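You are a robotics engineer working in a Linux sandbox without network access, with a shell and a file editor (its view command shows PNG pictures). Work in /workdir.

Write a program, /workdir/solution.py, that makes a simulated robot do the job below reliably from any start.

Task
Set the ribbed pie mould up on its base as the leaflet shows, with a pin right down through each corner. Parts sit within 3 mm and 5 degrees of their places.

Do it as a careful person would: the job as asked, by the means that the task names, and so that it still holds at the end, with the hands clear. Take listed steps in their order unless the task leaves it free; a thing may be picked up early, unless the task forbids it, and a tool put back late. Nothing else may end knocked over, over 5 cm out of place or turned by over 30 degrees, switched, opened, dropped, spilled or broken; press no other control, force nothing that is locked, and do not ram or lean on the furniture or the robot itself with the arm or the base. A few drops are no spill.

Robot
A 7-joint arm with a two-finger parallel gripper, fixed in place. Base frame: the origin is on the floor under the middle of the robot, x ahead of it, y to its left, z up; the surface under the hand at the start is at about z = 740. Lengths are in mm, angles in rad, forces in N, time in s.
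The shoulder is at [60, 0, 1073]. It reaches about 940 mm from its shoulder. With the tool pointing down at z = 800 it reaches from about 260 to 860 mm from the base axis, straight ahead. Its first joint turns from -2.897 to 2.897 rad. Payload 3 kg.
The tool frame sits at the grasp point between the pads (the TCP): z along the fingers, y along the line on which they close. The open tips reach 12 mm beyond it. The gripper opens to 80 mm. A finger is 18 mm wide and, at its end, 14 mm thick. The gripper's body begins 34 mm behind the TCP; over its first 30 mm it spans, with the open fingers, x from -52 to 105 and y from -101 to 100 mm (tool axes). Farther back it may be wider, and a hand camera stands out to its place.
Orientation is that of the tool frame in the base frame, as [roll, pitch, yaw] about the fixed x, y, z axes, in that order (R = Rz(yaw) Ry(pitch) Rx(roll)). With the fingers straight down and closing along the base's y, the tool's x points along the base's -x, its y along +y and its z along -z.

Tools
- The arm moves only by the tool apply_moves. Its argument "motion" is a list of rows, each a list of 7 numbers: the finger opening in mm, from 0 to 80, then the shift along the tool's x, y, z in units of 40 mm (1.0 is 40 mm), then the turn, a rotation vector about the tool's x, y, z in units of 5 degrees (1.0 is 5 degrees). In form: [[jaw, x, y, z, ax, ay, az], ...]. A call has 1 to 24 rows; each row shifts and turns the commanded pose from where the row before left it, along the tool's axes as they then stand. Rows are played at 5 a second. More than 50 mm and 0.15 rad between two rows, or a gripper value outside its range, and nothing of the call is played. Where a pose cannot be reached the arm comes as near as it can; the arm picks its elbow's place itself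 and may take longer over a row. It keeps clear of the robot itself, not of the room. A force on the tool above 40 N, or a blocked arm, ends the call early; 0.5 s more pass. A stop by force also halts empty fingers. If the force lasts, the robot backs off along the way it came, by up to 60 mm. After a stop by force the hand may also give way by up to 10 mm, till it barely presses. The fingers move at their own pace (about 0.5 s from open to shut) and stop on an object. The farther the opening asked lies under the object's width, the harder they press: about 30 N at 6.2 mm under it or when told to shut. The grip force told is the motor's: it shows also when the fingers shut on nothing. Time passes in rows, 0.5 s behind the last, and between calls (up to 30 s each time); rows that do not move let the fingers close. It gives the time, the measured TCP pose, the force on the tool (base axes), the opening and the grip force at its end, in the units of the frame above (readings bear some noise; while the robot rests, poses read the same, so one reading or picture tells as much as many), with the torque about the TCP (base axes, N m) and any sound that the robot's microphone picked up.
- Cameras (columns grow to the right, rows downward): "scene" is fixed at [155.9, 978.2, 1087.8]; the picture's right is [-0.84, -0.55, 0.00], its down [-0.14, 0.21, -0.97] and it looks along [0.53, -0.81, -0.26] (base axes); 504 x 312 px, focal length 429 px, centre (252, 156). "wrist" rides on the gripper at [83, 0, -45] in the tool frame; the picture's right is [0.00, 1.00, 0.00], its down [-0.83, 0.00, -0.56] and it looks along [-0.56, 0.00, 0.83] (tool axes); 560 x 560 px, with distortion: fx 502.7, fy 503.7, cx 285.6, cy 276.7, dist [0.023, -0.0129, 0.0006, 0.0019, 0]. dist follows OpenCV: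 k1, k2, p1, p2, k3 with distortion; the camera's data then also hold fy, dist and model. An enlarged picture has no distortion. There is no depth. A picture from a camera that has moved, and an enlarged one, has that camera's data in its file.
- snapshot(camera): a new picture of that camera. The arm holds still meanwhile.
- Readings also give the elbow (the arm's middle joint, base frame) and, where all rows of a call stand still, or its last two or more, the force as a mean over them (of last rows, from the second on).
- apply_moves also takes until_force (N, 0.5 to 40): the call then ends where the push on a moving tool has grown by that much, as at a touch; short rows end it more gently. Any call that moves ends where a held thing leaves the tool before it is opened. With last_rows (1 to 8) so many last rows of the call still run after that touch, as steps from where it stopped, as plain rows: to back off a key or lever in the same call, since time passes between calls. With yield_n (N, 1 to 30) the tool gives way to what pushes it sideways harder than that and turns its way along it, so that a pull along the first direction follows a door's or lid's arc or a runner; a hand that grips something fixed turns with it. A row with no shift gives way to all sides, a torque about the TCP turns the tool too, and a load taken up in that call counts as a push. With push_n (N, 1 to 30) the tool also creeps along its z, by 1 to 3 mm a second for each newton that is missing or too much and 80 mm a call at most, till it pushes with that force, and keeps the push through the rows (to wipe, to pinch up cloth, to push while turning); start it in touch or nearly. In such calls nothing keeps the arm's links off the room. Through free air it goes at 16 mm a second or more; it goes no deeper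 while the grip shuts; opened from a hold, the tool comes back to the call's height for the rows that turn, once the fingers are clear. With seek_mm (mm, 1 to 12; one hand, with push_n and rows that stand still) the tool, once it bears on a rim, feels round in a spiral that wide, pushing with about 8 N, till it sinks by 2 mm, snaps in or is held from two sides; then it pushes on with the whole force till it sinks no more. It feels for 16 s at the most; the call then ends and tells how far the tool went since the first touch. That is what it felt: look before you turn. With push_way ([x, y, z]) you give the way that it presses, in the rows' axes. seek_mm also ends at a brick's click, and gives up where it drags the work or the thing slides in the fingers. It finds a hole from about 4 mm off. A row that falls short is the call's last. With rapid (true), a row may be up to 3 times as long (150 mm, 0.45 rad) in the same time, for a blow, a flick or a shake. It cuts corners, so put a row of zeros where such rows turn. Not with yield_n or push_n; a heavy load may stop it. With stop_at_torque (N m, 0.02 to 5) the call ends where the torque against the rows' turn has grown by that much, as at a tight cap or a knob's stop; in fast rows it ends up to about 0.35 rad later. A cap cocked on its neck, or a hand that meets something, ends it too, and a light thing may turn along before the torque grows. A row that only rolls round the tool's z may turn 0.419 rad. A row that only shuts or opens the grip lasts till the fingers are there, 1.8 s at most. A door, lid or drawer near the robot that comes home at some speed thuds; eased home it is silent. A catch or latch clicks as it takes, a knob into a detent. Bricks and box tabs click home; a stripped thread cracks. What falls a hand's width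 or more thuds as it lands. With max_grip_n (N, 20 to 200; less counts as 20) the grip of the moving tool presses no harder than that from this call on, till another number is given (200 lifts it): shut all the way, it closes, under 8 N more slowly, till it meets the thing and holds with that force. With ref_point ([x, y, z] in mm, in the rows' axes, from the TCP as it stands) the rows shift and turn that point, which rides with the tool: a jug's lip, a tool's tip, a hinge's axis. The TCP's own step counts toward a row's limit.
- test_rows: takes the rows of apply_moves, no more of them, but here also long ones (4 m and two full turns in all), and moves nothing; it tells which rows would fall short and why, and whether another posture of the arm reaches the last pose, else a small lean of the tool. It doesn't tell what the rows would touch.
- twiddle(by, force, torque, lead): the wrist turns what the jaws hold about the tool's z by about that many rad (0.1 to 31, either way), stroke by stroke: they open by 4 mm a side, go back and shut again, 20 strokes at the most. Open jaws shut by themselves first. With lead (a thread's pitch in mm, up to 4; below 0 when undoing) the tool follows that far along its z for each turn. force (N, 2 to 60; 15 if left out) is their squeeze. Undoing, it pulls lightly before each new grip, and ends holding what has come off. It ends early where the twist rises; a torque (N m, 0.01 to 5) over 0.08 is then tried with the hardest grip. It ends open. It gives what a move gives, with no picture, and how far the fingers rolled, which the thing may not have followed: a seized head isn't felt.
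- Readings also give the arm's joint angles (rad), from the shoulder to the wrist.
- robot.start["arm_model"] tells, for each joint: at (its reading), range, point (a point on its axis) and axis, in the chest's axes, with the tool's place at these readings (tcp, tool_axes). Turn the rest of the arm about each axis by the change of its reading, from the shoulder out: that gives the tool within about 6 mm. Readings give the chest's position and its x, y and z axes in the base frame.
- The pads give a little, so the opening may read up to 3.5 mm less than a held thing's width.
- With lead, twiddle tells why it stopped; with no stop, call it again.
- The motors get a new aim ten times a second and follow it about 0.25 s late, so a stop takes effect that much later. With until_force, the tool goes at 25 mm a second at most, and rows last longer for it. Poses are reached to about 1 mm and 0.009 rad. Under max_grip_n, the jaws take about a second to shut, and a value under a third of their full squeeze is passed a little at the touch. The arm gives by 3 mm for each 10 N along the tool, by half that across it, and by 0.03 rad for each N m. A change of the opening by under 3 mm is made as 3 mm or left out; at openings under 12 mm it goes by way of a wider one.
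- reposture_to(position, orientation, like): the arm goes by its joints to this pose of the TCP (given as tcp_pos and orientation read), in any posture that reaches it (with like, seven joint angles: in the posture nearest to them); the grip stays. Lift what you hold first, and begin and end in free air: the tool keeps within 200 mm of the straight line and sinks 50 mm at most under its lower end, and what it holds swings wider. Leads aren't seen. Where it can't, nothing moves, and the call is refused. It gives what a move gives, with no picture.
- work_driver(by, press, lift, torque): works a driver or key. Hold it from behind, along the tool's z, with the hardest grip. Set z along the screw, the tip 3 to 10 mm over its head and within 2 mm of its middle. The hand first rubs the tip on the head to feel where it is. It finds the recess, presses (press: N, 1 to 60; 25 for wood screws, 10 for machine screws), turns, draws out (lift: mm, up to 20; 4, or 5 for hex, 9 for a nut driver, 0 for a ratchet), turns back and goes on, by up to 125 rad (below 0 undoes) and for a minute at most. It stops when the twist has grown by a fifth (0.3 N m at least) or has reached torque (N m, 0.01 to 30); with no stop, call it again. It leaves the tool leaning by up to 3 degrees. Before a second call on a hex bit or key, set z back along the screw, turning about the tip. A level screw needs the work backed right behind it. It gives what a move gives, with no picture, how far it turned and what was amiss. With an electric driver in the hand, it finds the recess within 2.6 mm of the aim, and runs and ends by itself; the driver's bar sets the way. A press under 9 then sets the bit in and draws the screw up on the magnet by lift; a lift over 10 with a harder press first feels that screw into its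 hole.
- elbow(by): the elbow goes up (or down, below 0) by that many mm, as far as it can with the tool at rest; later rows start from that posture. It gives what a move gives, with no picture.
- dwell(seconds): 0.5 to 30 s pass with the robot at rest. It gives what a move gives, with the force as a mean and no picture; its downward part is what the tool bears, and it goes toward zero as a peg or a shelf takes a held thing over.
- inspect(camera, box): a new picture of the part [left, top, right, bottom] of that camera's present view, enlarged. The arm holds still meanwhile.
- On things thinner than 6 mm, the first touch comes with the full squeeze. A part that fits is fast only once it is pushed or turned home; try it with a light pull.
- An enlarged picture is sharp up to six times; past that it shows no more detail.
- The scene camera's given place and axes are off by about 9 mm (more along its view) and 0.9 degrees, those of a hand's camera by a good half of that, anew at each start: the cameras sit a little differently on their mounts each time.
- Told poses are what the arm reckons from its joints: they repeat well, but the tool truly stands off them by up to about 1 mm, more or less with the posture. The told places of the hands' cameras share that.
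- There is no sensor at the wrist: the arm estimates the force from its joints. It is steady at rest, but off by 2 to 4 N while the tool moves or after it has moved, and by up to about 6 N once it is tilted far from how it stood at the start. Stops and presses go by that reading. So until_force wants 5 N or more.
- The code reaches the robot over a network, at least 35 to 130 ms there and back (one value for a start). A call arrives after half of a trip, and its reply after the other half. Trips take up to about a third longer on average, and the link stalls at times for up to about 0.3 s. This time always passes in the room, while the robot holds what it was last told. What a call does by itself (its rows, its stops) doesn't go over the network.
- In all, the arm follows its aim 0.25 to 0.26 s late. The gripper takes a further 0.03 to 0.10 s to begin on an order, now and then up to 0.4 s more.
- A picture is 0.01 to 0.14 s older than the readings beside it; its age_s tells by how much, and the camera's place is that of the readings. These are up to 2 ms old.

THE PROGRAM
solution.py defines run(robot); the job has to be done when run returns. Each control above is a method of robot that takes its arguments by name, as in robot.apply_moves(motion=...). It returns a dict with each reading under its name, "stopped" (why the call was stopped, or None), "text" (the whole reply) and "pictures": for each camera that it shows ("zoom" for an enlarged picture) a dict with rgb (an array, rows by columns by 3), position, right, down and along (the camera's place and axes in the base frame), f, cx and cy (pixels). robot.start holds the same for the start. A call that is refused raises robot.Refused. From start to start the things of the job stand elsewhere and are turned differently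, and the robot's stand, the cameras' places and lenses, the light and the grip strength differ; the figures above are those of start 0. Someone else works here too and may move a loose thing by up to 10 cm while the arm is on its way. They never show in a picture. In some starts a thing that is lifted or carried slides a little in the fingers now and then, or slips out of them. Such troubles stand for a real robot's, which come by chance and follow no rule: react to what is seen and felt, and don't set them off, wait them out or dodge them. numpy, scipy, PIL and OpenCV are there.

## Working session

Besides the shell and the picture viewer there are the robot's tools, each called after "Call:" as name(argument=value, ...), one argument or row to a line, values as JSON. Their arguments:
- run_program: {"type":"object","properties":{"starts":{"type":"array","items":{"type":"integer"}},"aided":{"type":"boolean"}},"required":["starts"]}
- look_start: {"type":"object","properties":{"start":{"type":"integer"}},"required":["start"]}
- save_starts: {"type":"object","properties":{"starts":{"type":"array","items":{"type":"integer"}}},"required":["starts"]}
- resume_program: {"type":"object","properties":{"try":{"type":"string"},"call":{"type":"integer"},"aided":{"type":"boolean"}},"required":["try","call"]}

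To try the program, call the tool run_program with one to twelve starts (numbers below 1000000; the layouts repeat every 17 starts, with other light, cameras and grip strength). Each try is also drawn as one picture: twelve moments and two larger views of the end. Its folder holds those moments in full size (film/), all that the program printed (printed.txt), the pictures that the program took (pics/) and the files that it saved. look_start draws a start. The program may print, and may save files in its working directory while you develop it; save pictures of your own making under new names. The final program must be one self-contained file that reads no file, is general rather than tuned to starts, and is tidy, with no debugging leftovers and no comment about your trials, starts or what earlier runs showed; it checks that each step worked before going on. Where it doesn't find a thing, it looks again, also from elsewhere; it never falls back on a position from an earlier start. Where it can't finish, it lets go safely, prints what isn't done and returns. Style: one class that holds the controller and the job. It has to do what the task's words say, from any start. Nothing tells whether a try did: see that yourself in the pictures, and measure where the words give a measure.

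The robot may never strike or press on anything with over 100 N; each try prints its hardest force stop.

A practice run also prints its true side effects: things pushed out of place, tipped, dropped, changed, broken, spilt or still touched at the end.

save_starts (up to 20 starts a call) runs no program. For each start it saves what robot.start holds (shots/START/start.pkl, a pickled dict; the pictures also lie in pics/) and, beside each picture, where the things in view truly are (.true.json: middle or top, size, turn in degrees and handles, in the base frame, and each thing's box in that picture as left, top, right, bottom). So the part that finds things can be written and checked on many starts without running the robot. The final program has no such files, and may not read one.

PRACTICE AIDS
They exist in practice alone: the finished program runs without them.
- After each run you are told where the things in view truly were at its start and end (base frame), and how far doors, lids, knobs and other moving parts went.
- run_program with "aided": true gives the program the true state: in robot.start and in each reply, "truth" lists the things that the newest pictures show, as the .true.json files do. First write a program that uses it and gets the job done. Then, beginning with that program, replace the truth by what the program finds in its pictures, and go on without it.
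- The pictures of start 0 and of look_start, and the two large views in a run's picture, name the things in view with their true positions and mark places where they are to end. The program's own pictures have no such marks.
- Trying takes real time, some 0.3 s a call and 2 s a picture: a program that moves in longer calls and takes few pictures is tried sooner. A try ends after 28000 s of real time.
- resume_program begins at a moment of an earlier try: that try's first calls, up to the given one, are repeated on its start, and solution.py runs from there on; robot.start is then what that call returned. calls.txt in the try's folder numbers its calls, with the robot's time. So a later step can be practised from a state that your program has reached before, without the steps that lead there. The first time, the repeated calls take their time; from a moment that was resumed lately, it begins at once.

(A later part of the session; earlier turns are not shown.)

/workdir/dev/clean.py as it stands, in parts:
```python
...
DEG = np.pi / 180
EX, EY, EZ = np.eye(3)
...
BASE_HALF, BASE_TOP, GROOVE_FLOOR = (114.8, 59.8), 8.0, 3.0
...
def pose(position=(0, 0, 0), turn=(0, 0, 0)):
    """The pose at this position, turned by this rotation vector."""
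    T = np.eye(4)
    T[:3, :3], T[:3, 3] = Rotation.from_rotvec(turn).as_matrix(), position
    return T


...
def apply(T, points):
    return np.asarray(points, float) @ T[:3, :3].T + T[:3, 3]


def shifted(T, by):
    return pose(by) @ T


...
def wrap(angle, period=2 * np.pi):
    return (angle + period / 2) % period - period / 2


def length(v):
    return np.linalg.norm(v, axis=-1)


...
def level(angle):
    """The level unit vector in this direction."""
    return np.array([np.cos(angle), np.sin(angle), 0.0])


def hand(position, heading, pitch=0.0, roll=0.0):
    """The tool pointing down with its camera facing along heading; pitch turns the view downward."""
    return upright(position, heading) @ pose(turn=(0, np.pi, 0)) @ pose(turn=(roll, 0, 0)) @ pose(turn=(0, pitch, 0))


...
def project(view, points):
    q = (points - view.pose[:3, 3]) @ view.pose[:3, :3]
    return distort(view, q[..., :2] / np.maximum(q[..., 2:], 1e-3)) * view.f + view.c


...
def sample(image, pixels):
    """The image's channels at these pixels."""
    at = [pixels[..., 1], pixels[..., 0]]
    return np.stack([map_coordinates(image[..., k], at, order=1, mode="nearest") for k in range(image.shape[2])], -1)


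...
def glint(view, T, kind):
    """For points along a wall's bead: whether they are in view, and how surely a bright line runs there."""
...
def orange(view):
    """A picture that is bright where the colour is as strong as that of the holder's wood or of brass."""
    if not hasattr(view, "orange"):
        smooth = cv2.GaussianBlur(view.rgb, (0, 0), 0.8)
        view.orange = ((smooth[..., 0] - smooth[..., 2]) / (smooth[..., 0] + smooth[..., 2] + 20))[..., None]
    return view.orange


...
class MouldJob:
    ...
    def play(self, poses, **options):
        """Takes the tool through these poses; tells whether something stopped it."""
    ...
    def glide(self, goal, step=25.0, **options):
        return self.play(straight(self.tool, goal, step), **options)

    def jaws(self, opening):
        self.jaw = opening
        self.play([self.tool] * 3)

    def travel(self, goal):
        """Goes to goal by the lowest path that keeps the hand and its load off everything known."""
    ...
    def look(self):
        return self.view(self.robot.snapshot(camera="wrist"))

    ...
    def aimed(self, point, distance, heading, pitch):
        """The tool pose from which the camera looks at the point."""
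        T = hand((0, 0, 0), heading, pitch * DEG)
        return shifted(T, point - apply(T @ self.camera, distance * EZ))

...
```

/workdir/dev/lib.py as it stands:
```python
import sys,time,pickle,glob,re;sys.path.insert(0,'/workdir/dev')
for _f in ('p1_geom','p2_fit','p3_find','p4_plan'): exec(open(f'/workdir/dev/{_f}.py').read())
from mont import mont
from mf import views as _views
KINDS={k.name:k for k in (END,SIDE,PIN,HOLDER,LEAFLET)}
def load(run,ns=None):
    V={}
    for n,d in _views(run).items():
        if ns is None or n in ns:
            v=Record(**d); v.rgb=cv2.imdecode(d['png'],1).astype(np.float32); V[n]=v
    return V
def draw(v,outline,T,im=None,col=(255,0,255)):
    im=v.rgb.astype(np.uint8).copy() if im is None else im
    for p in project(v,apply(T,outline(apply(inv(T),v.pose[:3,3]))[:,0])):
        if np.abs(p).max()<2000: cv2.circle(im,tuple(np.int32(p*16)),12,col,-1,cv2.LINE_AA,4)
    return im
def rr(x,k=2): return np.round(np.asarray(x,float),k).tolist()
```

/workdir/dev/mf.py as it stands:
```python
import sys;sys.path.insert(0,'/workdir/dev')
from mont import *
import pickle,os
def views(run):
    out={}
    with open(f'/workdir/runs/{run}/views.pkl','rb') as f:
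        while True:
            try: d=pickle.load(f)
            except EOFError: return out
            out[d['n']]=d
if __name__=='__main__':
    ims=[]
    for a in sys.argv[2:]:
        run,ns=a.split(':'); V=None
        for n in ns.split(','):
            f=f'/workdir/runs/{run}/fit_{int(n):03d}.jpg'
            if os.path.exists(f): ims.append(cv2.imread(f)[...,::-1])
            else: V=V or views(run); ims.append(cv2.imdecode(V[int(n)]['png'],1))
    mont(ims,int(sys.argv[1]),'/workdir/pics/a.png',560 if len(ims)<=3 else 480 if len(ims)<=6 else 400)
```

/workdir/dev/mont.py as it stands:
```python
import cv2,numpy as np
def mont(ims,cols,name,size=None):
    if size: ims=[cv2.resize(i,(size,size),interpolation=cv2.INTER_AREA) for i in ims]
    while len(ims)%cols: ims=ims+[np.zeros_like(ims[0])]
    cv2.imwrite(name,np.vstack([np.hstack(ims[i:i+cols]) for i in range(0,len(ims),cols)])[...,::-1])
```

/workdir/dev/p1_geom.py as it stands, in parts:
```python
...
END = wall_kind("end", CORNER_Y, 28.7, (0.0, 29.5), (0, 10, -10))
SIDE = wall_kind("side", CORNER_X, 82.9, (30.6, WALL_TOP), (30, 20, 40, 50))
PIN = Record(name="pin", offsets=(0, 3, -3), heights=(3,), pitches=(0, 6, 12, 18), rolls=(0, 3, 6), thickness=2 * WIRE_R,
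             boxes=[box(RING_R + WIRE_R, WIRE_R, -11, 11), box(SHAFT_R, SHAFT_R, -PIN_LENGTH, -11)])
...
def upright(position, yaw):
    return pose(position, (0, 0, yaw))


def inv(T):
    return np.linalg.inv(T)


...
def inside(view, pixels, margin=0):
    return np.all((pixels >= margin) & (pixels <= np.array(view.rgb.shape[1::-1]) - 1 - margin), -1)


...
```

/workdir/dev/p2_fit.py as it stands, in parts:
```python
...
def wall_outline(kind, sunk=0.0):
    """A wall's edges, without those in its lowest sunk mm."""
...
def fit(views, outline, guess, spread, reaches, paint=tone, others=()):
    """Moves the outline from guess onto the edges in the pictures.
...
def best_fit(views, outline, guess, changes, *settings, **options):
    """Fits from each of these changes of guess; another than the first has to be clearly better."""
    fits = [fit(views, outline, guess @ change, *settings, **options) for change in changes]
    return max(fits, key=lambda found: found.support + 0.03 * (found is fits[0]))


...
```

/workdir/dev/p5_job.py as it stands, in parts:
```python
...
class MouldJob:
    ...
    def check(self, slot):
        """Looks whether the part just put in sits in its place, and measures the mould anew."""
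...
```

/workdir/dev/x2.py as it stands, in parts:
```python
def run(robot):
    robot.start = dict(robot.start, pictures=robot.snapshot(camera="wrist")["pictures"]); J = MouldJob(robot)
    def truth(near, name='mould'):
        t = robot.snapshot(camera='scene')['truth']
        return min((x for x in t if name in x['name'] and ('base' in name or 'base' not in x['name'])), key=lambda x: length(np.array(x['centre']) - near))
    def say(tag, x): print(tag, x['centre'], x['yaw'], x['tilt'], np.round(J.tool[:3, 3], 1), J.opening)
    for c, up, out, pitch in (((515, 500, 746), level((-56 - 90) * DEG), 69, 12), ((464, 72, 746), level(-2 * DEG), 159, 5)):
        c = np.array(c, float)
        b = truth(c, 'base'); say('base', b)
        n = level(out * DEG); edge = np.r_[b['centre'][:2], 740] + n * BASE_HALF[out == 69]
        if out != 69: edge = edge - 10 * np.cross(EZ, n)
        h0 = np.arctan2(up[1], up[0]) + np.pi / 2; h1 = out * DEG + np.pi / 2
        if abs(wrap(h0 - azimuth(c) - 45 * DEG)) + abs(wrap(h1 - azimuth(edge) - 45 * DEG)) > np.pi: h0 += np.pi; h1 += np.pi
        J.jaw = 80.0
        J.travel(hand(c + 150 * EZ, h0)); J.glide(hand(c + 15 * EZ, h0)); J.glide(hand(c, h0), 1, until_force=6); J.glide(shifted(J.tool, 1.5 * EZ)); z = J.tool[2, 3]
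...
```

```bash
cd /workdir && tail -1 runs/016_start0/calls.txt; python - <<'E'
p=open('dev/x2.py').read()
a=p.index('    for c, up, out')
p=p[:a]+'''    for c, out, pitch, s in (((599, 332, 746), 69, 8, 1), ((427, 302, 746), 159, 8, -1)):
        c = np.array(c, float)
        b = truth(c, 'base'); say('base', b)
        n = level(out * DEG); edge = np.r_[b['centre'][:2], 740] + n * BASE_HALF[out == 69]
        t = np.cross(EZ, n); edge = edge + t * ((c - edge) @ t)
        J.jaw = 0.0
        H = pose(turn=t * pitch * DEG) @ hand((0, 0, 0), out * DEG + (s < 0) * np.pi)
        print('tool z', H[:3, 2] @ n, 'face', s * H[:3, 0] @ n)
        def at(r, h): return shifted(H, edge + n * r + h * EZ - apply(H, (s * 9.25, 0, 7)))
        J.travel(at(85, 130)); J.glide(at(85, 16)); J.glide(at(85, 0), 1, until_force=6)
        dz = (J.tool[2, 3] - at(85, 0)[2, 3]); print('touch', dz); h = dz + 1.2
        J.glide(at(85, h), 1); J.glide(at(56, h), 1, until_force=6); say('pushed', truth(c))
        r0 = (J.tool[:3, 3] - at(0, h)[:3, 3]) @ n; print('r0', r0, robot.dwell(seconds=0.5)['ft_force'])
        last = 0
        for stop in (10, 20, 45, 70, 90):
            J.play([at((r0 - 2) * np.cos(p * DEG) + 7.5 * np.sin(p * DEG) + 2 * np.cos(p * DEG) ** 8 - 5.85 * np.sin(2 * p * DEG) * 0, h + 59 * np.sin(p * DEG) * 0.9) for p in np.linspace(last, stop, 7)[1:]], until_force=20); last = stop
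            say(f'phi{stop}', truth(c)); print(robot.dwell(seconds=0.5)['ft_force'])
        J.glide(shifted(J.tool, 8 * n)); J.glide(shifted(J.tool, 80 * EZ)); say('after', truth(c)); say('base', truth(c, 'base'))
'''
open('dev/x2.py','w').write(p)
E
cat dev/clean.py dev/x2.py > solution.py
```

```text
179 229.6 s snapshot
```

Call:
resume_program(
  try="016_start0",
  call=177,
  aided=true,
)

```text
start 0: the program ran to its end; ended at 301 s after 57 calls; force stops 0; side effects: none; picture: runs/017_start0/film.png
truly, at the start (base frame, mm): mould base middle [560.0, 241.0, 744.0], turned -21.0 degrees; mould end middle [440.0, 73.0, 771.0], turned -92.0 degrees; mould side middle [533.0, 512.0, 771.0], turned -56.0 degrees; mould end middle [580.0, 19.0, 771.0], turned -94.0 degrees; mould side middle [705.0, 503.0, 771.0], turned -89.0 degrees; brass ring pin middle [675.0, 61.0, 790.0], turned -77.0 degrees; brass ring pin middle [686.0, 18.0, 790.0], turned -77.0 degrees; brass ring pin middle [695.0, -26.0, 790.0], turned -77.0 degrees; brass ring pin middle [706.0, -70.0, 790.0], turned -77.0 degrees
truly, at the end (base frame, mm): mould base middle [560.0, 241.0, 744.0], turned -21.0 degrees; mould end middle [427.0, 302.0, 746.0], turned 69.0 degrees; mould side middle [596.0, 325.0, 746.0], turned 159.0 degrees; mould end middle [580.0, 16.0, 771.0], turned -95.0 degrees; mould side middle [705.0, 503.0, 771.0], turned -89.0 degrees; brass ring pin middle [675.0, 61.0, 790.0], turned -77.0 degrees; brass ring pin middle [686.0, 18.0, 790.0], turned -77.0 degrees; brass ring pin middle [695.0, -26.0, 790.0], turned -77.0 degrees; pin holder middle [690.0, -6.0, 758.0], turned -77.0 degrees; leaflet middle [884.0, 286.0, 873.0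], turned -99.0 degrees
base [560.0, 241.0, 744.0] -21.0 0 [449.7 293.9 891.2] 0.0
tool z -0.13917310096006533 face -0.9902680687415703
touch 7.655474702689617
pushed [596.0, 325.0, 746.0] 159.0 90 [610.3 363.7 756.2] 0.0
r0 62.642034850755216 [-1.6, 2.9, 1.4]
phi10 [596.0, 325.0, 746.0] 159.0 90 [611.8 362.5 762.7] 0.0
[-2.1, 0.4, -0.3]
phi20 [596.0, 325.0, 746.0] 159.0 90 [610.5 362.2 772.7] 0.0
[-3.1, 1.5, -1.0]
phi45 [596.0, 325.0, 746.0] 159.0 90 [605.8 349.6 791.9] 0.0
[-2.7, -0.3, -2.1]
phi70 [596.0, 325.0, 746.0] 159.0 90 [598.2 331.1 804.9] 0.0
[-1.5, -1.5, -0.5]
phi90 [596.0, 325.0, 746.0] 159.0 90 [591.8 312.1 808.1] 0.0
[-1.4, -0.7, 0.5]
after [596.0, 325.0, 746.0] 159.0 90 [594.3 319.2 886.8] 0.0
base [560.0, 241.0, 744.0] -21.0 0 [594.3 319.2 886.8] 0.0
base [560.0, 241.0, 744.0] -21.0 0 [594.3 319.2 886.8] 0.0
tool z -0.13917310096006555 face -0.9902680687415703
touch 7.855474702689662
pushed [427.0, 302.0, 747.0] 69.0 90 [389.2 317.  755.3] 0.0
r0 61.757309668584895 [-2.0, 0.7, -0.3]
phi10 [427.0, 302.0, 746.0] 69.0 91 [388.7 315.9 764.3] 0.0
[-1.1, 0.4, -1.7]
phi20 [427.0, 302.0, 746.0] 69.0 91 [390.7 315.8 772.7] 0.0
[-2.0, -1.0, -0.2]
phi45 [427.0, 302.0, 746.0] 69.0 91 [403.  312.1 792.4] 0.0
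[-1.4, -0.3, -1.9]
phi70 [427.0, 302.0, 746.0] 69.0 91 [420.6 304.5 804.4] 0.0
[-1.8, 0.8, -2.0]
phi90 [427.0, 302.0, 746.0] 69.0 91 [439.9 296.8 807.6] 0.0
[-2.8, 1.9, 0.0]
after [427.0, 302.0, 746.0] 69.0 91 [432.4 299.8 887.9] 0.0
base [560.0, 241.0, 744.0] -21.0 0 [432.4 299.8 887.9] 0.0
```

```bash
cd /workdir && tail -3 runs/017_start0/calls.txt; python - <<'E'
p=open('dev/x2.py').read()
a=p.index('    for c, out, pitch')
p=p[:a]+'''    for c, out, mode, pitch in (((596, 325, 746), 69, 'x', 0), ((596, 325, 746), 69, 'pad', 6), ((427, 302, 746), 159, 'x', -5), ((427, 302, 746), 159, 'pad', 6)):
        c = np.array(c, float)
        if truth(c)['tilt'] < 45: continue
        b = truth(c, 'base'); say('base', b)
        n = level(out * DEG); edge = np.r_[b['centre'][:2], 740] + n * BASE_HALF[out == 69]
        t = np.cross(EZ, n); edge = edge + t * ((c - edge) @ t)
        if mode == 'x':
            J.jaw = 0.0; s = 1 if out == 69 else -1
            H = pose(turn=t * pitch * DEG) @ hand((0, 0, 0), out * DEG + (s < 0) * np.pi); P = (s * 9.25, 0, 7)
        else:
            J.jaw = 80.0
            H = pose(turn=t * pitch * DEG) @ hand((0, 0, 0), (out - 90) * DEG); P = (0, 40 * np.sign(H[:3, 1] @ n), 7)
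        def at(r, h): return shifted(H, edge + n * r + h * EZ - apply(H, P))
        J.travel(at(68, 130)); J.glide(at(68, 16)); J.glide(at(68, 0), 1, until_force=6)
        dz = (J.tool[2, 3] - at(68, 0)[2, 3]); print(mode, 'touch', dz); h = dz + 1.0
        J.glide(at(68, h), 1); J.glide(at(56, h), 1, until_force=8); say('pushed', truth(c))
        r0 = (J.tool[:3, 3] - at(0, h)[:3, 3]) @ n; print('r0', r0, robot.dwell(seconds=0.5)['ft_force'])
        way = (-n @ J.tool[:3, :3]).tolist()
        J.play([J.tool] * 4 + [shifted(J.tool, k * EZ) for k in np.arange(1, 21) * 1.2], push_n=8, push_way=way)
        r = (J.tool[:3, 3] - at(0, h)[:3, 3]) @ n; z = (J.tool[:3, 3] - at(0, h)[:3, 3])[2]
        x = truth(c); say(f'lift r {r:.1f} z {z:.1f}', x); print(robot.dwell(seconds=0.5)['ft_force'])
        if x['tilt'] < 85:
            last = np.arcsin(z / 60) / DEG
            for stop in (45, 70, 90):
                J.play([at(r + 54.5 * (np.cos(p * DEG) - np.cos(np.arcsin(z / 60))), h + max(z, 56 * np.sin(p * DEG))) for p in np.linspace(last, stop, 7)[1:]], until_force=20); last = stop
                say(f'phi{stop}', truth(c)); print(robot.dwell(seconds=0.5)['ft_force'])
        J.glide(shifted(J.tool, 8 * n)); J.glide(shifted(J.tool, 80 * EZ)); say('after', truth(c)); say('base', truth(c, 'base'))
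'''
open('dev/x2.py','w').write(p)
E
cat dev/clean.py dev/x2.py > solution.py
```

```text
232 300.6 s apply_moves
233 300.7 s snapshot
234 300.8 s snapshot
```

Call:
resume_program(
  try="017_start0",
  call=232,
  aided=true,
)

```text
start 0: the program ran to its end; ended at 366 s after 53 calls; force stops 0; side effects: none; picture: runs/018_start0/film.png
truly, at the start (base frame, mm): mould base middle [560.0, 241.0, 744.0], turned -21.0 degrees; mould end middle [440.0, 73.0, 771.0], turned -92.0 degrees; mould side middle [533.0, 512.0, 771.0], turned -56.0 degrees; mould end middle [580.0, 19.0, 771.0], turned -94.0 degrees; mould side middle [705.0, 503.0, 771.0], turned -89.0 degrees; brass ring pin middle [675.0, 61.0, 790.0], turned -77.0 degrees; brass ring pin middle [686.0, 18.0, 790.0], turned -77.0 degrees; brass ring pin middle [695.0, -26.0, 790.0], turned -77.0 degrees; brass ring pin middle [706.0, -70.0, 790.0], turned -77.0 degrees
truly, at the end (base frame, mm): mould base middle [560.0, 240.0, 744.0], turned -21.0 degrees; mould end middle [450.0, 293.0, 771.0], turned 69.0 degrees; mould side middle [586.0, 301.0, 771.0], turned 159.0 degrees; mould end middle [580.0, 16.0, 771.0], turned -95.0 degrees; mould side middle [705.0, 503.0, 771.0], turned -89.0 degrees; brass ring pin middle [675.0, 61.0, 790.0], turned -77.0 degrees; brass ring pin middle [686.0, 18.0, 790.0], turned -77.0 degrees; pin holder middle [690.0, -6.0, 758.0], turned -77.0 degrees; leaflet middle [884.0, 286.0, 873.0], turned -99.0 degrees
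base [560.0, 241.0, 744.0] -21.0 0 [432.2 299.8 888. ] 0.0
x touch 5.2000000000000455
pushed [596.0, 325.0, 746.0] 159.0 90 [609.9 361.8 754.6] 0.0
r0 61.60907620317242 [-3.0, 0.2, 1.4]
lift r 56.5 z 25.7 [594.0, 322.0, 759.0] 159.0 66 [607.5 357.2 778.9] 0.0
[0.6, 4.6, 2.4]
phi45 [592.0, 316.0, 769.0] 159.0 41 [604.  343.6 791.4] 0.0
[-1.1, 0.6, 1.0]
phi70 [590.0, 310.0, 771.0] 159.0 19 [597.2 328.7 805. ] 0.0
[-1.6, 2.3, -0.9]
phi90 [586.0, 301.0, 771.0] 159.0 0 [590.8 311.1 809.7] 0.0
[-2.9, 3.1, 1.4]
after [586.0, 301.0, 771.0] 159.0 0 [592.6 318.3 889.7] 0.0
base [560.0, 240.0, 744.0] -21.0 0 [592.6 318.3 889.7] 0.0
base [560.0, 240.0, 744.0] -21.0 0 [592.6 318.3 889.7] 0.0
x touch 5.22044649294196
pushed [427.0, 302.0, 746.0] 69.0 91 [390.6 316.1 754.1] 0.0
r0 62.01561445090829 [-2.2, 0.5, -0.4]
lift r 58.0 z 24.0 [429.0, 301.0, 758.0] 69.0 68 [394.2 314.2 778. ] 0.0
[-4.3, 1.8, 0.3]
phi45 [435.0, 299.0, 769.0] 69.0 40 [407.  309.6 794.4] 0.0
[-1.5, 0.6, -1.0]
phi70 [441.0, 297.0, 771.0] 69.0 19 [423.  304.1 806.4] 0.0
[-2.6, -0.2, 0.9]
phi90 [450.0, 293.0, 771.0] 69.0 0 [440.4 296.1 809.5] 0.0
[-2.4, 0.8, -0.8]
after [450.0, 293.0, 771.0] 69.0 0 [433.5 298.6 889.8] 0.0
base [560.0, 240.0, 744.0] -21.0 0 [433.5 298.6 889.8] 0.0
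```

```bash
cd /workdir && tail -4 runs/018_start0/calls.txt; python - <<'E'
p=open('dev/x2.py').read()
a=p.index('    for c, out, mode')
p=p[:a]+'''    def pin(near):
        t = robot.snapshot(camera='wrist')['truth']
        return min((x for x in t if 'pin' in x['name'] and 'ring' in x['name']), key=lambda x: length(np.array(x['centre']) - near))
    ring = np.array([706., -70, 826]); h = (-77 + 180) * DEG
    J.jaw = 24; J.travel(hand(ring + 120 * EZ, h)); J.glide(hand(ring, h), 10, until_force=10); J.jaws(0); J.glide(shifted(J.tool, 105 * EZ))
    J.travel(hand((480, 20, 900), 60 * DEG)); J.glide(hand((480, 20, 826), 60 * DEG, 25 * DEG)); J.jaws(30); J.glide(hand((480, 20, 900), 60 * DEG, 25 * DEG)); J.jaws(40)
    x = pin(np.array([480, 20, 742])); print(x)
    J.travel(J.aimed(np.array(x['centre'], float), 200, 30 * DEG, 20)); v = J.look(); x = pin(np.array([480, 20, 742])); print(x)
    c = np.array(x['centre'], float)
    g = np.stack(np.meshgrid(np.arange(-60, 60.), np.arange(-60, 60.), [0.]), -1).reshape(-1, 3) + c
    o = sample(orange(v), project(v, g))[:, 0]; m = o > (np.median(o) + np.percentile(o, 99)) / 2
    P = g[m]; mid = P.mean(0); d = np.linalg.svd(P - mid)[2][0]; s = (P - mid) @ d
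    if (s ** 3).mean() < 0: d = -d
    print('dir', np.arctan2(d[1], d[0]) / DEG, mid, m.sum())
    ring = c - 33 * d; ring[2] = 742.3
    h0 = np.arctan2(d[1], d[0]); flip = abs(wrap(h0 - 45 * DEG)) > 100 * DEG
    h0 += np.pi * flip
    J.travel(hand(ring + 80 * EZ, h0)); J.glide(hand(ring + 18 * EZ, h0)); J.glide(hand(ring + 4 * EZ, h0), 1, until_force=6); print('touch', J.tool[2, 3])
    J.glide(shifted(J.tool, 0.8 * EZ)); J.jaws(0); print('grip', J.opening, J.tool[2, 3]); z0 = J.tool[2, 3]
    J.glide(shifted(J.tool, 60 * EZ), 10); say('lifted', pin(J.tool[:3, 3]))
    out = 249; n = level(out * DEG); edge = np.array([560, 240, 740.]) + n * BASE_HALF[1] - 30 * np.cross(EZ, n)
    h1 = out * DEG + np.pi * (not flip)
    print('heading', wrap(h1) / DEG, flip)
    def at(r, z): return hand(edge + n * r + (z0 - 740 + z) * EZ, h1)
    J.travel(at(87, 60)); J.glide(at(87, 1), 8); J.glide(at(70, 1), 1, until_force=8)
    r0 = (J.tool[:3, 3] - edge) @ n; print('r0', r0); say('pushed', pin(J.tool[:3, 3]))
    J.play([J.tool] * 4 + [shifted(J.tool, k * EZ) for k in np.arange(1, 21) * 1.5], push_n=8, push_way=(-n @ J.tool[:3, :3]).tolist())
    r = (J.tool[:3, 3] - edge) @ n; say(f'lift r {r}', pin(J.tool[:3, 3])); print(robot.dwell(seconds=0.5)['ft_force'])
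    last = np.arcsin(30 / 77) / DEG
    for stop in (45, 70, 90):
        J.play([at(76.2 * np.cos(p * DEG) + 1.6 * np.sin(p * DEG), 76 * np.sin(p * DEG) - 1) for p in np.linspace(last, stop, 9)[1:]], until_force=20); last = stop
        say(f'phi{stop}', pin(J.tool[:3, 3])); print(robot.dwell(seconds=0.5)['ft_force'])
    J.glide(shifted(J.tool, 40 * EZ)); say('after', pin(J.tool[:3, 3]))
'''
open('dev/x3.py','w').write(p)
E
cat dev/clean.py dev/x3.py > solution.py
```

```text
282 365.7 s apply_moves
283 365.8 s snapshot
284 365.9 s snapshot
285 366.1 s snapshot
```

Call:
resume_program(
  try="018_start0",
  call=282,
  aided=true,
)

```text
start 0: the program ran to its end; ended at 431 s after 40 calls; force stops 0; side effects: pm pin3 is still touched; picture: runs/019_start0/film.png
truly, at the start (base frame, mm): mould base middle [560.0, 241.0, 744.0], turned -21.0 degrees; mould end middle [440.0, 73.0, 771.0], turned -92.0 degrees; mould side middle [533.0, 512.0, 771.0], turned -56.0 degrees; mould end middle [580.0, 19.0, 771.0], turned -94.0 degrees; mould side middle [705.0, 503.0, 771.0], turned -89.0 degrees; brass ring pin middle [675.0, 61.0, 790.0], turned -77.0 degrees; brass ring pin middle [686.0, 18.0, 790.0], turned -77.0 degrees; brass ring pin middle [695.0, -26.0, 790.0], turned -77.0 degrees; brass ring pin middle [706.0, -70.0, 790.0], turned -77.0 degrees
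truly, at the end (base frame, mm): mould base middle [560.0, 240.0, 744.0], turned -21.0 degrees; mould end middle [450.0, 293.0, 771.0], turned 69.0 degrees; mould side middle [586.0, 301.0, 771.0], turned 159.0 degrees; mould end middle [580.0, 16.0, 771.0], turned -95.0 degrees; mould side middle [705.0, 503.0, 771.0], turned -89.0 degrees; brass ring pin middle [675.0, 61.0, 790.0], turned -76.0 degrees; brass ring pin middle [687.0, 18.0, 790.0], turned -76.0 degrees; brass ring pin middle [696.0, -26.0, 790.0], turned -76.0 degrees; brass ring pin middle [502.0, 195.0, 824.0], turned -20.0 degrees; pin holder middle [692.0, -5.0, 758.0], turned -76.0 degrees; leaflet middle [884.0, 286.0, 873.0], turned -99.0 degrees
{'name': 'brass ring pin', 'centre': [464.0, 10.0, 742.0], 'size': [22.0, 5.0, 88.0], 'yaw': 157.0, 'tilt': 90, 'foot_top_z': [740.0, 745.0]}
{'name': 'brass ring pin', 'centre': [464.0, 10.0, 742.0], 'size': [22.0, 5.0, 88.0], 'yaw': 157.0, 'tilt': 90, 'foot_top_z': [740.0, 745.0]}
dir -112.85688167886066 [473.11752577  15.3443299  742.        ] 485
touch 752.2
grip 20.7 753.3
lifted [463.0, 10.0, 802.0] 158.0 90 [475.5  40.2 812.9] 20.7
heading -111.00000000000001 True
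r0 77.64091151875425
pushed [495.0, 153.0, 743.0] -20.0 90 [483.1 122.3 753.4] 20.7
lift r 70.82759816300411 [495.0, 157.0, 760.0] -20.0 66 [485.7 128.6 784.7] 20.7
[-2.3, -2.3, 1.6]
phi45 [498.0, 166.0, 772.0] -20.0 44 [490.7 144.6 806.2] 20.9
[-1.2, 1.7, 0.3]
phi70 [502.0, 181.0, 782.0] -19.0 20 [501.4 169.5 823.9] 20.7
[0.3, -0.7, 1.0]
phi90 [502.0, 196.0, 783.0] -20.0 14 [509.2 193.7 827.3] 20.5
[-1.5, 0.7, -1.8]
after [502.0, 195.0, 824.0] -20.0 14 [509.3 193.2 867.5] 20.5
```

```bash
cd /workdir && python - <<'E'
import glob,re,numpy as np
for f in sorted(glob.glob('runs/01[12]_start*/trace.txt')):
    L=open(f).read().splitlines(); out=[]; first=False
    for l in L:
        if l.startswith('> put_'): first=True
        if first and 'fit measure' in l:
            first=False; m=re.search(r'(\w+)_outline sup ([\d.]+) n \d+ d (\[.*?\]) (\[.*?\])',l); d=eval(m[3]); r=eval(m[4])
            out.append(f"{m[1][0]}{float(m[2]):.1f} z{d[2]:+.1f} p{r[1]:+.1f}")
    print(f[5:17],' | '.join(out))
E
grep -h "settled" runs/012*/trace.txt | wc -l; grep -h "settle<" runs/012*/trace.txt | wc -l; grep -h "height" runs/012_start{5,9,11,12}/trace.txt | awk '{print $2}' | tr '\n' ' '
```

```text
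011_start1/t w0.8 z-0.1 p-0.2
011_start2/t w0.7 z+0.2 p-0.2 | w0.7 z-0.2 p-0.0 | w0.8 z-0.1 p-0.1 | w0.8 z-0.4 p-0.3 | s0.6 z-0.0 p-0.3 | s0.3 z+0.1 p-0.8 | s0.6 z-0.1 p-0.3 | s0.2 z+0.1 p-0.8
011_start3/t w0.8 z-0.2 p-0.2 | w0.8 z+0.2 p-0.2
011_start4/t w0.7 z-0.2 p-0.1 | w0.6 z-0.7 p-0.1 | w0.7 z-0.5 p-0.1
011_start5/t w0.7 z-0.3 p-0.1 | w0.7 z-1.2 p-0.1 | w0.7 z-0.1 p-0.2 | w0.8 z+0.6 p+0.0 | s0.8 z-0.0 p-0.0
011_start6/t w0.8 z-0.4 p-0.0 | w0.7 z-1.3 p-0.0 | w0.6 z+0.1 p-0.1
011_start7/t w0.8 z-0.2 p-0.1 | w0.8 z-0.4 p-0.1 | w0.8 z-0.2 p-0.2 | w0.8 z+0.2 p-0.1 | s0.5 z-0.2 p+0.8 | s0.9 z-0.1 p+0.8 | s0.5 z+0.0 p-0.3 | s0.8 z-0.1 p-0.1
011_start8/t w0.8 z+0.0 p-0.1 | w0.7 z-0.1 p-0.2 | w0.8 z+0.2 p-0.1 | w0.8 z-0.1 p-0.1 | s0.4 z-0.1 p+0.2 | s0.6 z+0.0 p-0.0 | s0.5 z+0.1 p-0.5 | s0.3 z+0.1 p-0.5
012_start1/t w0.8 z-0.0 p-0.1 | w0.8 z+0.1 p-0.1 | w0.8 z+0.2 p+0.1
012_start10/ w0.8 z-0.4 p-0.0
012_start11/ w0.8 z-0.1 p-0.1 | w0.8 z+0.4 p-0.1 | w0.8 z+0.4 p+0.0 | w0.7 z+0.7 p-0.1 | s0.5 z-0.0 p-0.2 | s0.5 z+0.2 p-1.1 | s0.4 z+0.2 p-0.9 | s0.2 z+0.1 p-0.8
012_start12/ w0.7 z+0.1 p-0.1 | w0.8 z+0.2 p-0.1 | w0.8 z+0.1 p+0.0 | w0.8 z+0.2 p-0.1 | s0.9 z-0.0 p+0.7 | s0.7 z+0.1 p-0.1 | s0.6 z+0.0 p-0.6 | s0.5 z+0.1 p-0.7
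012_start3/t w0.8 z-0.5 p-0.2 | w0.8 z+0.2 p-0.1
012_start5/t w0.8 z+0.1 p-0.0 | w0.8 z+0.2 p-0.1 | w0.8 z+0.3 p-0.1 | w0.8 z+0.1 p+0.1 | s0.5 z+0.0 p-0.3 | s0.4 z+0.1 p-0.6 | s0.4 z+0.1 p-0.7 | s0.4 z+0.1 p-0.8
012_start6/t w0.7 z-0.5 p-0.0 | w0.8 z-1.2 p-0.1 | w0.7 z+0.3 p-0.0 | w0.7 z-0.2 p-0.1 | s0.9 z-0.2 p+0.3 | s0.5 z-0.1 p-0.1 | s0.2 z+0.0 p-0.2
012_start9/t w0.7 z+0.5 p-0.2 | w0.8 z+0.1 p-0.3 | w0.8 z+0.0 p-0.1 | w0.8 z-0.1 p-0.2 | s0.3 z+0.1 p-0.8 | s0.6 z+0.2 p-0.7 | s0.4 z-0.0 p-0.4 | s0.9 z+0.2 p-0.2
106
263
7.63 1.43 8.63 0.72 7.73 0.61 8.7 0.83 66.86 5.86 0.16 66.67 6.37 0.07 67.13 3.63 0.23 66.79 5.39 0.09 7.51 1.11 8.29 0.69 7.95 0.51 8.48 0.8 65.88 5.28 0.58 66.88 5.98 0.18 66.75 5.55 0.55 67.12 4.02 -1.08 8.28 1.58 7.56 1.27 8.34 0.83 7.85 5.28 8.26 0.86 66.3 5.9 0.4 66.44 6.24 -1.36 66.83 5.83 0.13 66.95 5.85 -0.25 8.15 1.35 7.56 1.26 8.1 0.84 8.05 0.55 66.17 6.07 1.07 66.31 6.21 0.51 67.32 3.82 0.02 66.28 4.98 -0.12 
```

```bash
cd /workdir && ls runs/019_start0/film runs/012_start10/film | head -40; python - <<'E'
import sys;sys.path.insert(0,'/workdir/dev')
from lib import *
V=load('012_start10',range(29,50))
ns=[n for n,v in V.items() if inside(v,project(v,np.array([757,188,754.])),80)]
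print(ns)
f=sorted(glob.glob('/workdir/runs/019_start0/pics/*wrist.png'))
mont([V[ns[0]].rgb.astype(np.uint8),cv2.imread(f[1])[...,::-1],cv2.imread(f[-1])[...,::-1]],3,'/workdir/pics/a.png',560)
E
```

```text
runs/012_start10/film:
00_0s.png
01_26s.png
02_63s.png
03_86s.png
04_114s.png
05_169s.png
06_214s.png
07_300s.png
08_383s.png
09_480s.png
10_662s.png
11_705s.png

runs/019_start0/film:
00_299s.png
01_315s.png
02_315s.png
03_332s.png
04_353s.png
05_353s.png
06_377s.png
07_377s.png
08_397s.png
09_418s.png
10_418s.png
11_431s.png
[35, 43, 44, 48]
```

View /workdir/pics/a.png

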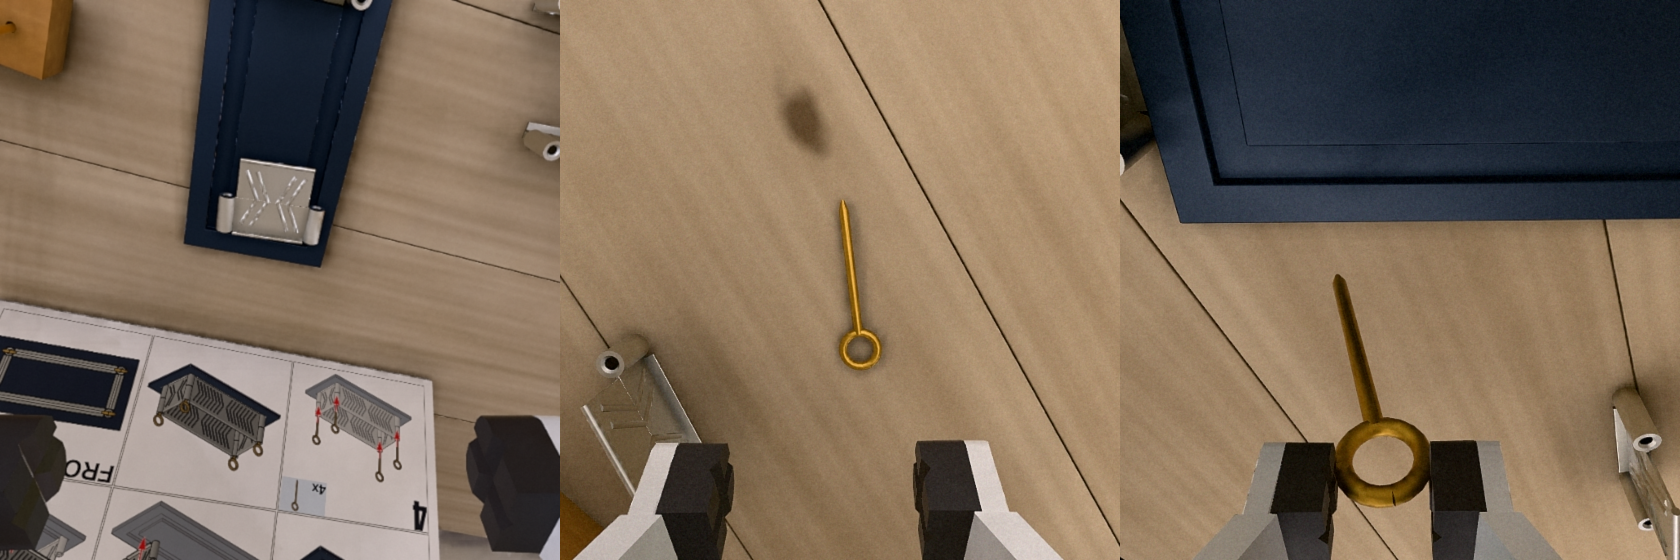

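```bash
cd /workdir && grep -h "fit measure.*shaft" runs/012_start11/trace.txt | cut -c1-110; cd dev; cat > t5.py <<'E'
from lib import *
places=[(END,upright((x,0,3),np.pi/2)) for x in(-90,90)]+[(SIDE,upright((0,y,3),0)) for y in(-36,36)]+[(PIN,upright((x,y,80),0)) for x in(-90,90) for y in(-36,36)]
R={}
for run in ('012_start5','012_start9','012_start11','012_start12','012_start1','012_start3'):
    L=open(f'/workdir/runs/{run}/trace.txt').read()
    ns=[int(n) for n in re.findall(r'> check(?:(?!look v)[\s\S])*look v(\d+)',L)]
    for n,v in load(run,ns).items():
        parts=[Record(kind=k,pose=v.base@P) for (k,P),s in zip(places,v.slots) if s is not None]
        base=fit([v],base_outline,v.base,(4,4,.7,0,0,.03),(6,3,1.5,.8,.5),others=parts).pose
        for i,((k,P),s) in enumerate(zip(places,v.slots)):
            oth=[Record(kind=kk,pose=base@PP) for j,((kk,PP),ss) in enumerate(zip(places,v.slots)) if ss is not None and j!=i]
            if k is PIN:
                f=fit([v],ring_outline,base@P,(2,.5,2,0,0,0),(5,2.5,1.2,.6),orange); g=0
            else:
                f=best_fit([v],wall_outline(k,8),base@P,[pose((0,y,0)) for y in(0,-1.2,1.2)],(1,1,.3,.005,.005,.015),(2,1,.5,.4),others=oth)
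                se,br=glint(v,f.pose,k); g=br.sum()/(se.sum()+1)
            R.setdefault((k.name,s is not None),[]).append((f.support,g,*(inv(base@P)@f.pose)[:3,3]))
for k,a in R.items():
    a=np.array(a); print(k,len(a),'sup',rr(np.percentile(a[:,0],[0,10,50,90,100])),'glint',rr(np.percentile(a[:,1],[0,10,50,90,100])),'sum',rr(np.percentile(a[:,0]+a[:,1],[0,100])),'xyz',rr(a[:,2:].mean(0)),rr(a[:,2:].std(0)))
E
python t5.py; python mf.py 3 012_start11:$(grep "fit measure.*shaft" ../runs/012_start11/trace.txt | tail -2 | grep -o " v[0-9]*" | tr -d ' v' | paste -sd,),$(grep "fit check" ../runs/012_start11/trace.txt | tail -1 | grep -o " v[0-9]*" | tr -d ' v')
```

```text
   fit measure v51 shaft_outline sup 0.49 n 81 d [0.04, 0.25, -0.03] [-0.13, -0.19, -0.0] doubt [0.47, 0.16, 0
   fit measure v52 shaft_outline sup 0.34 n 81 d [0.06, -0.04, -0.07] [-0.04, -0.06, -0.0] doubt [0.47, 0.19, 
   fit measure v58 shaft_outline sup 0.54 n 81 d [0.18, 0.09, 0.17] [0.24, -1.13, -0.0] doubt [0.48, 0.21, 0.6
   fit measure v59 shaft_outline sup 0.47 n 81 d [0.05, -0.01, -0.06] [-0.35, -0.07, 0.0] doubt [0.48, 0.28, 0
   fit measure v65 shaft_outline sup 0.37 n 81 d [0.15, -0.53, 0.16] [0.36, -0.9, -0.0] doubt [0.48, 0.25, 0.6
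   fit measure v66 shaft_outline sup 0.38 n 81 d [0.02, -0.06, -0.01] [0.07, -0.01, -0.0] doubt [0.48, 0.18, 0
   fit measure v72 shaft_outline sup 0.21 n 81 d [0.14, 0.05, 0.12] [-0.07, -0.85, -0.0] doubt [0.48, 0.36, 0.
   fit measure v73 shaft_outline sup 0.21 n 81 d [0.15, -0.07, 0.13] [0.02, -0.85, 0.0] doubt [0.48, 0.35, 0.6
('end', True) 66 sup [0.3, 0.51, 0.72, 0.9, 0.99] glint [0.83, 0.87, 0.96, 0.96, 0.96] sum [1.15, 1.95] xyz [-0.15, 0.15, 0.04] [0.36, 0.54, 0.05]
('end', False) 6 sup [0.1, 0.1, 0.1, 0.11, 0.12] glint [0.23, 0.26, 0.58, 0.65, 0.68] sum [0.33, 0.78] xyz [0.09, -1.1, 0.04] [0.08, 0.25, 0.01]
('side', False) 28 sup [0.05, 0.07, 0.1, 0.13, 0.14] glint [0.0, 0.02, 0.04, 0.1, 0.15] sum [0.07, 0.27] xyz [-0.1, 0.16, -0.01] [0.25, 0.69, 0.04]
('pin', False) 104 sup [0.0, 0.0, 0.0, 0.03, 0.07] glint [0.0, 0.0, 0.0, 0.0, 0.0] sum [0.0, 0.07] xyz [0.03, -0.01, -0.03] [0.99, 0.06, 0.23]
('side', True) 44 sup [0.33, 0.41, 0.51, 0.65, 0.7] glint [0.94, 0.96, 0.96, 0.96, 0.96] sum [1.29, 1.66] xyz [0.16, 0.0, 0.23] [0.82, 0.54, 0.16]
('pin', True) 40 sup [0.39, 0.48, 0.55, 0.68, 0.7] glint [0.0, 0.0, 0.0, 0.0, 0.0] sum [0.39, 0.7] xyz [0.13, 0.01, -0.63] [1.04, 0.11, 0.85]
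```

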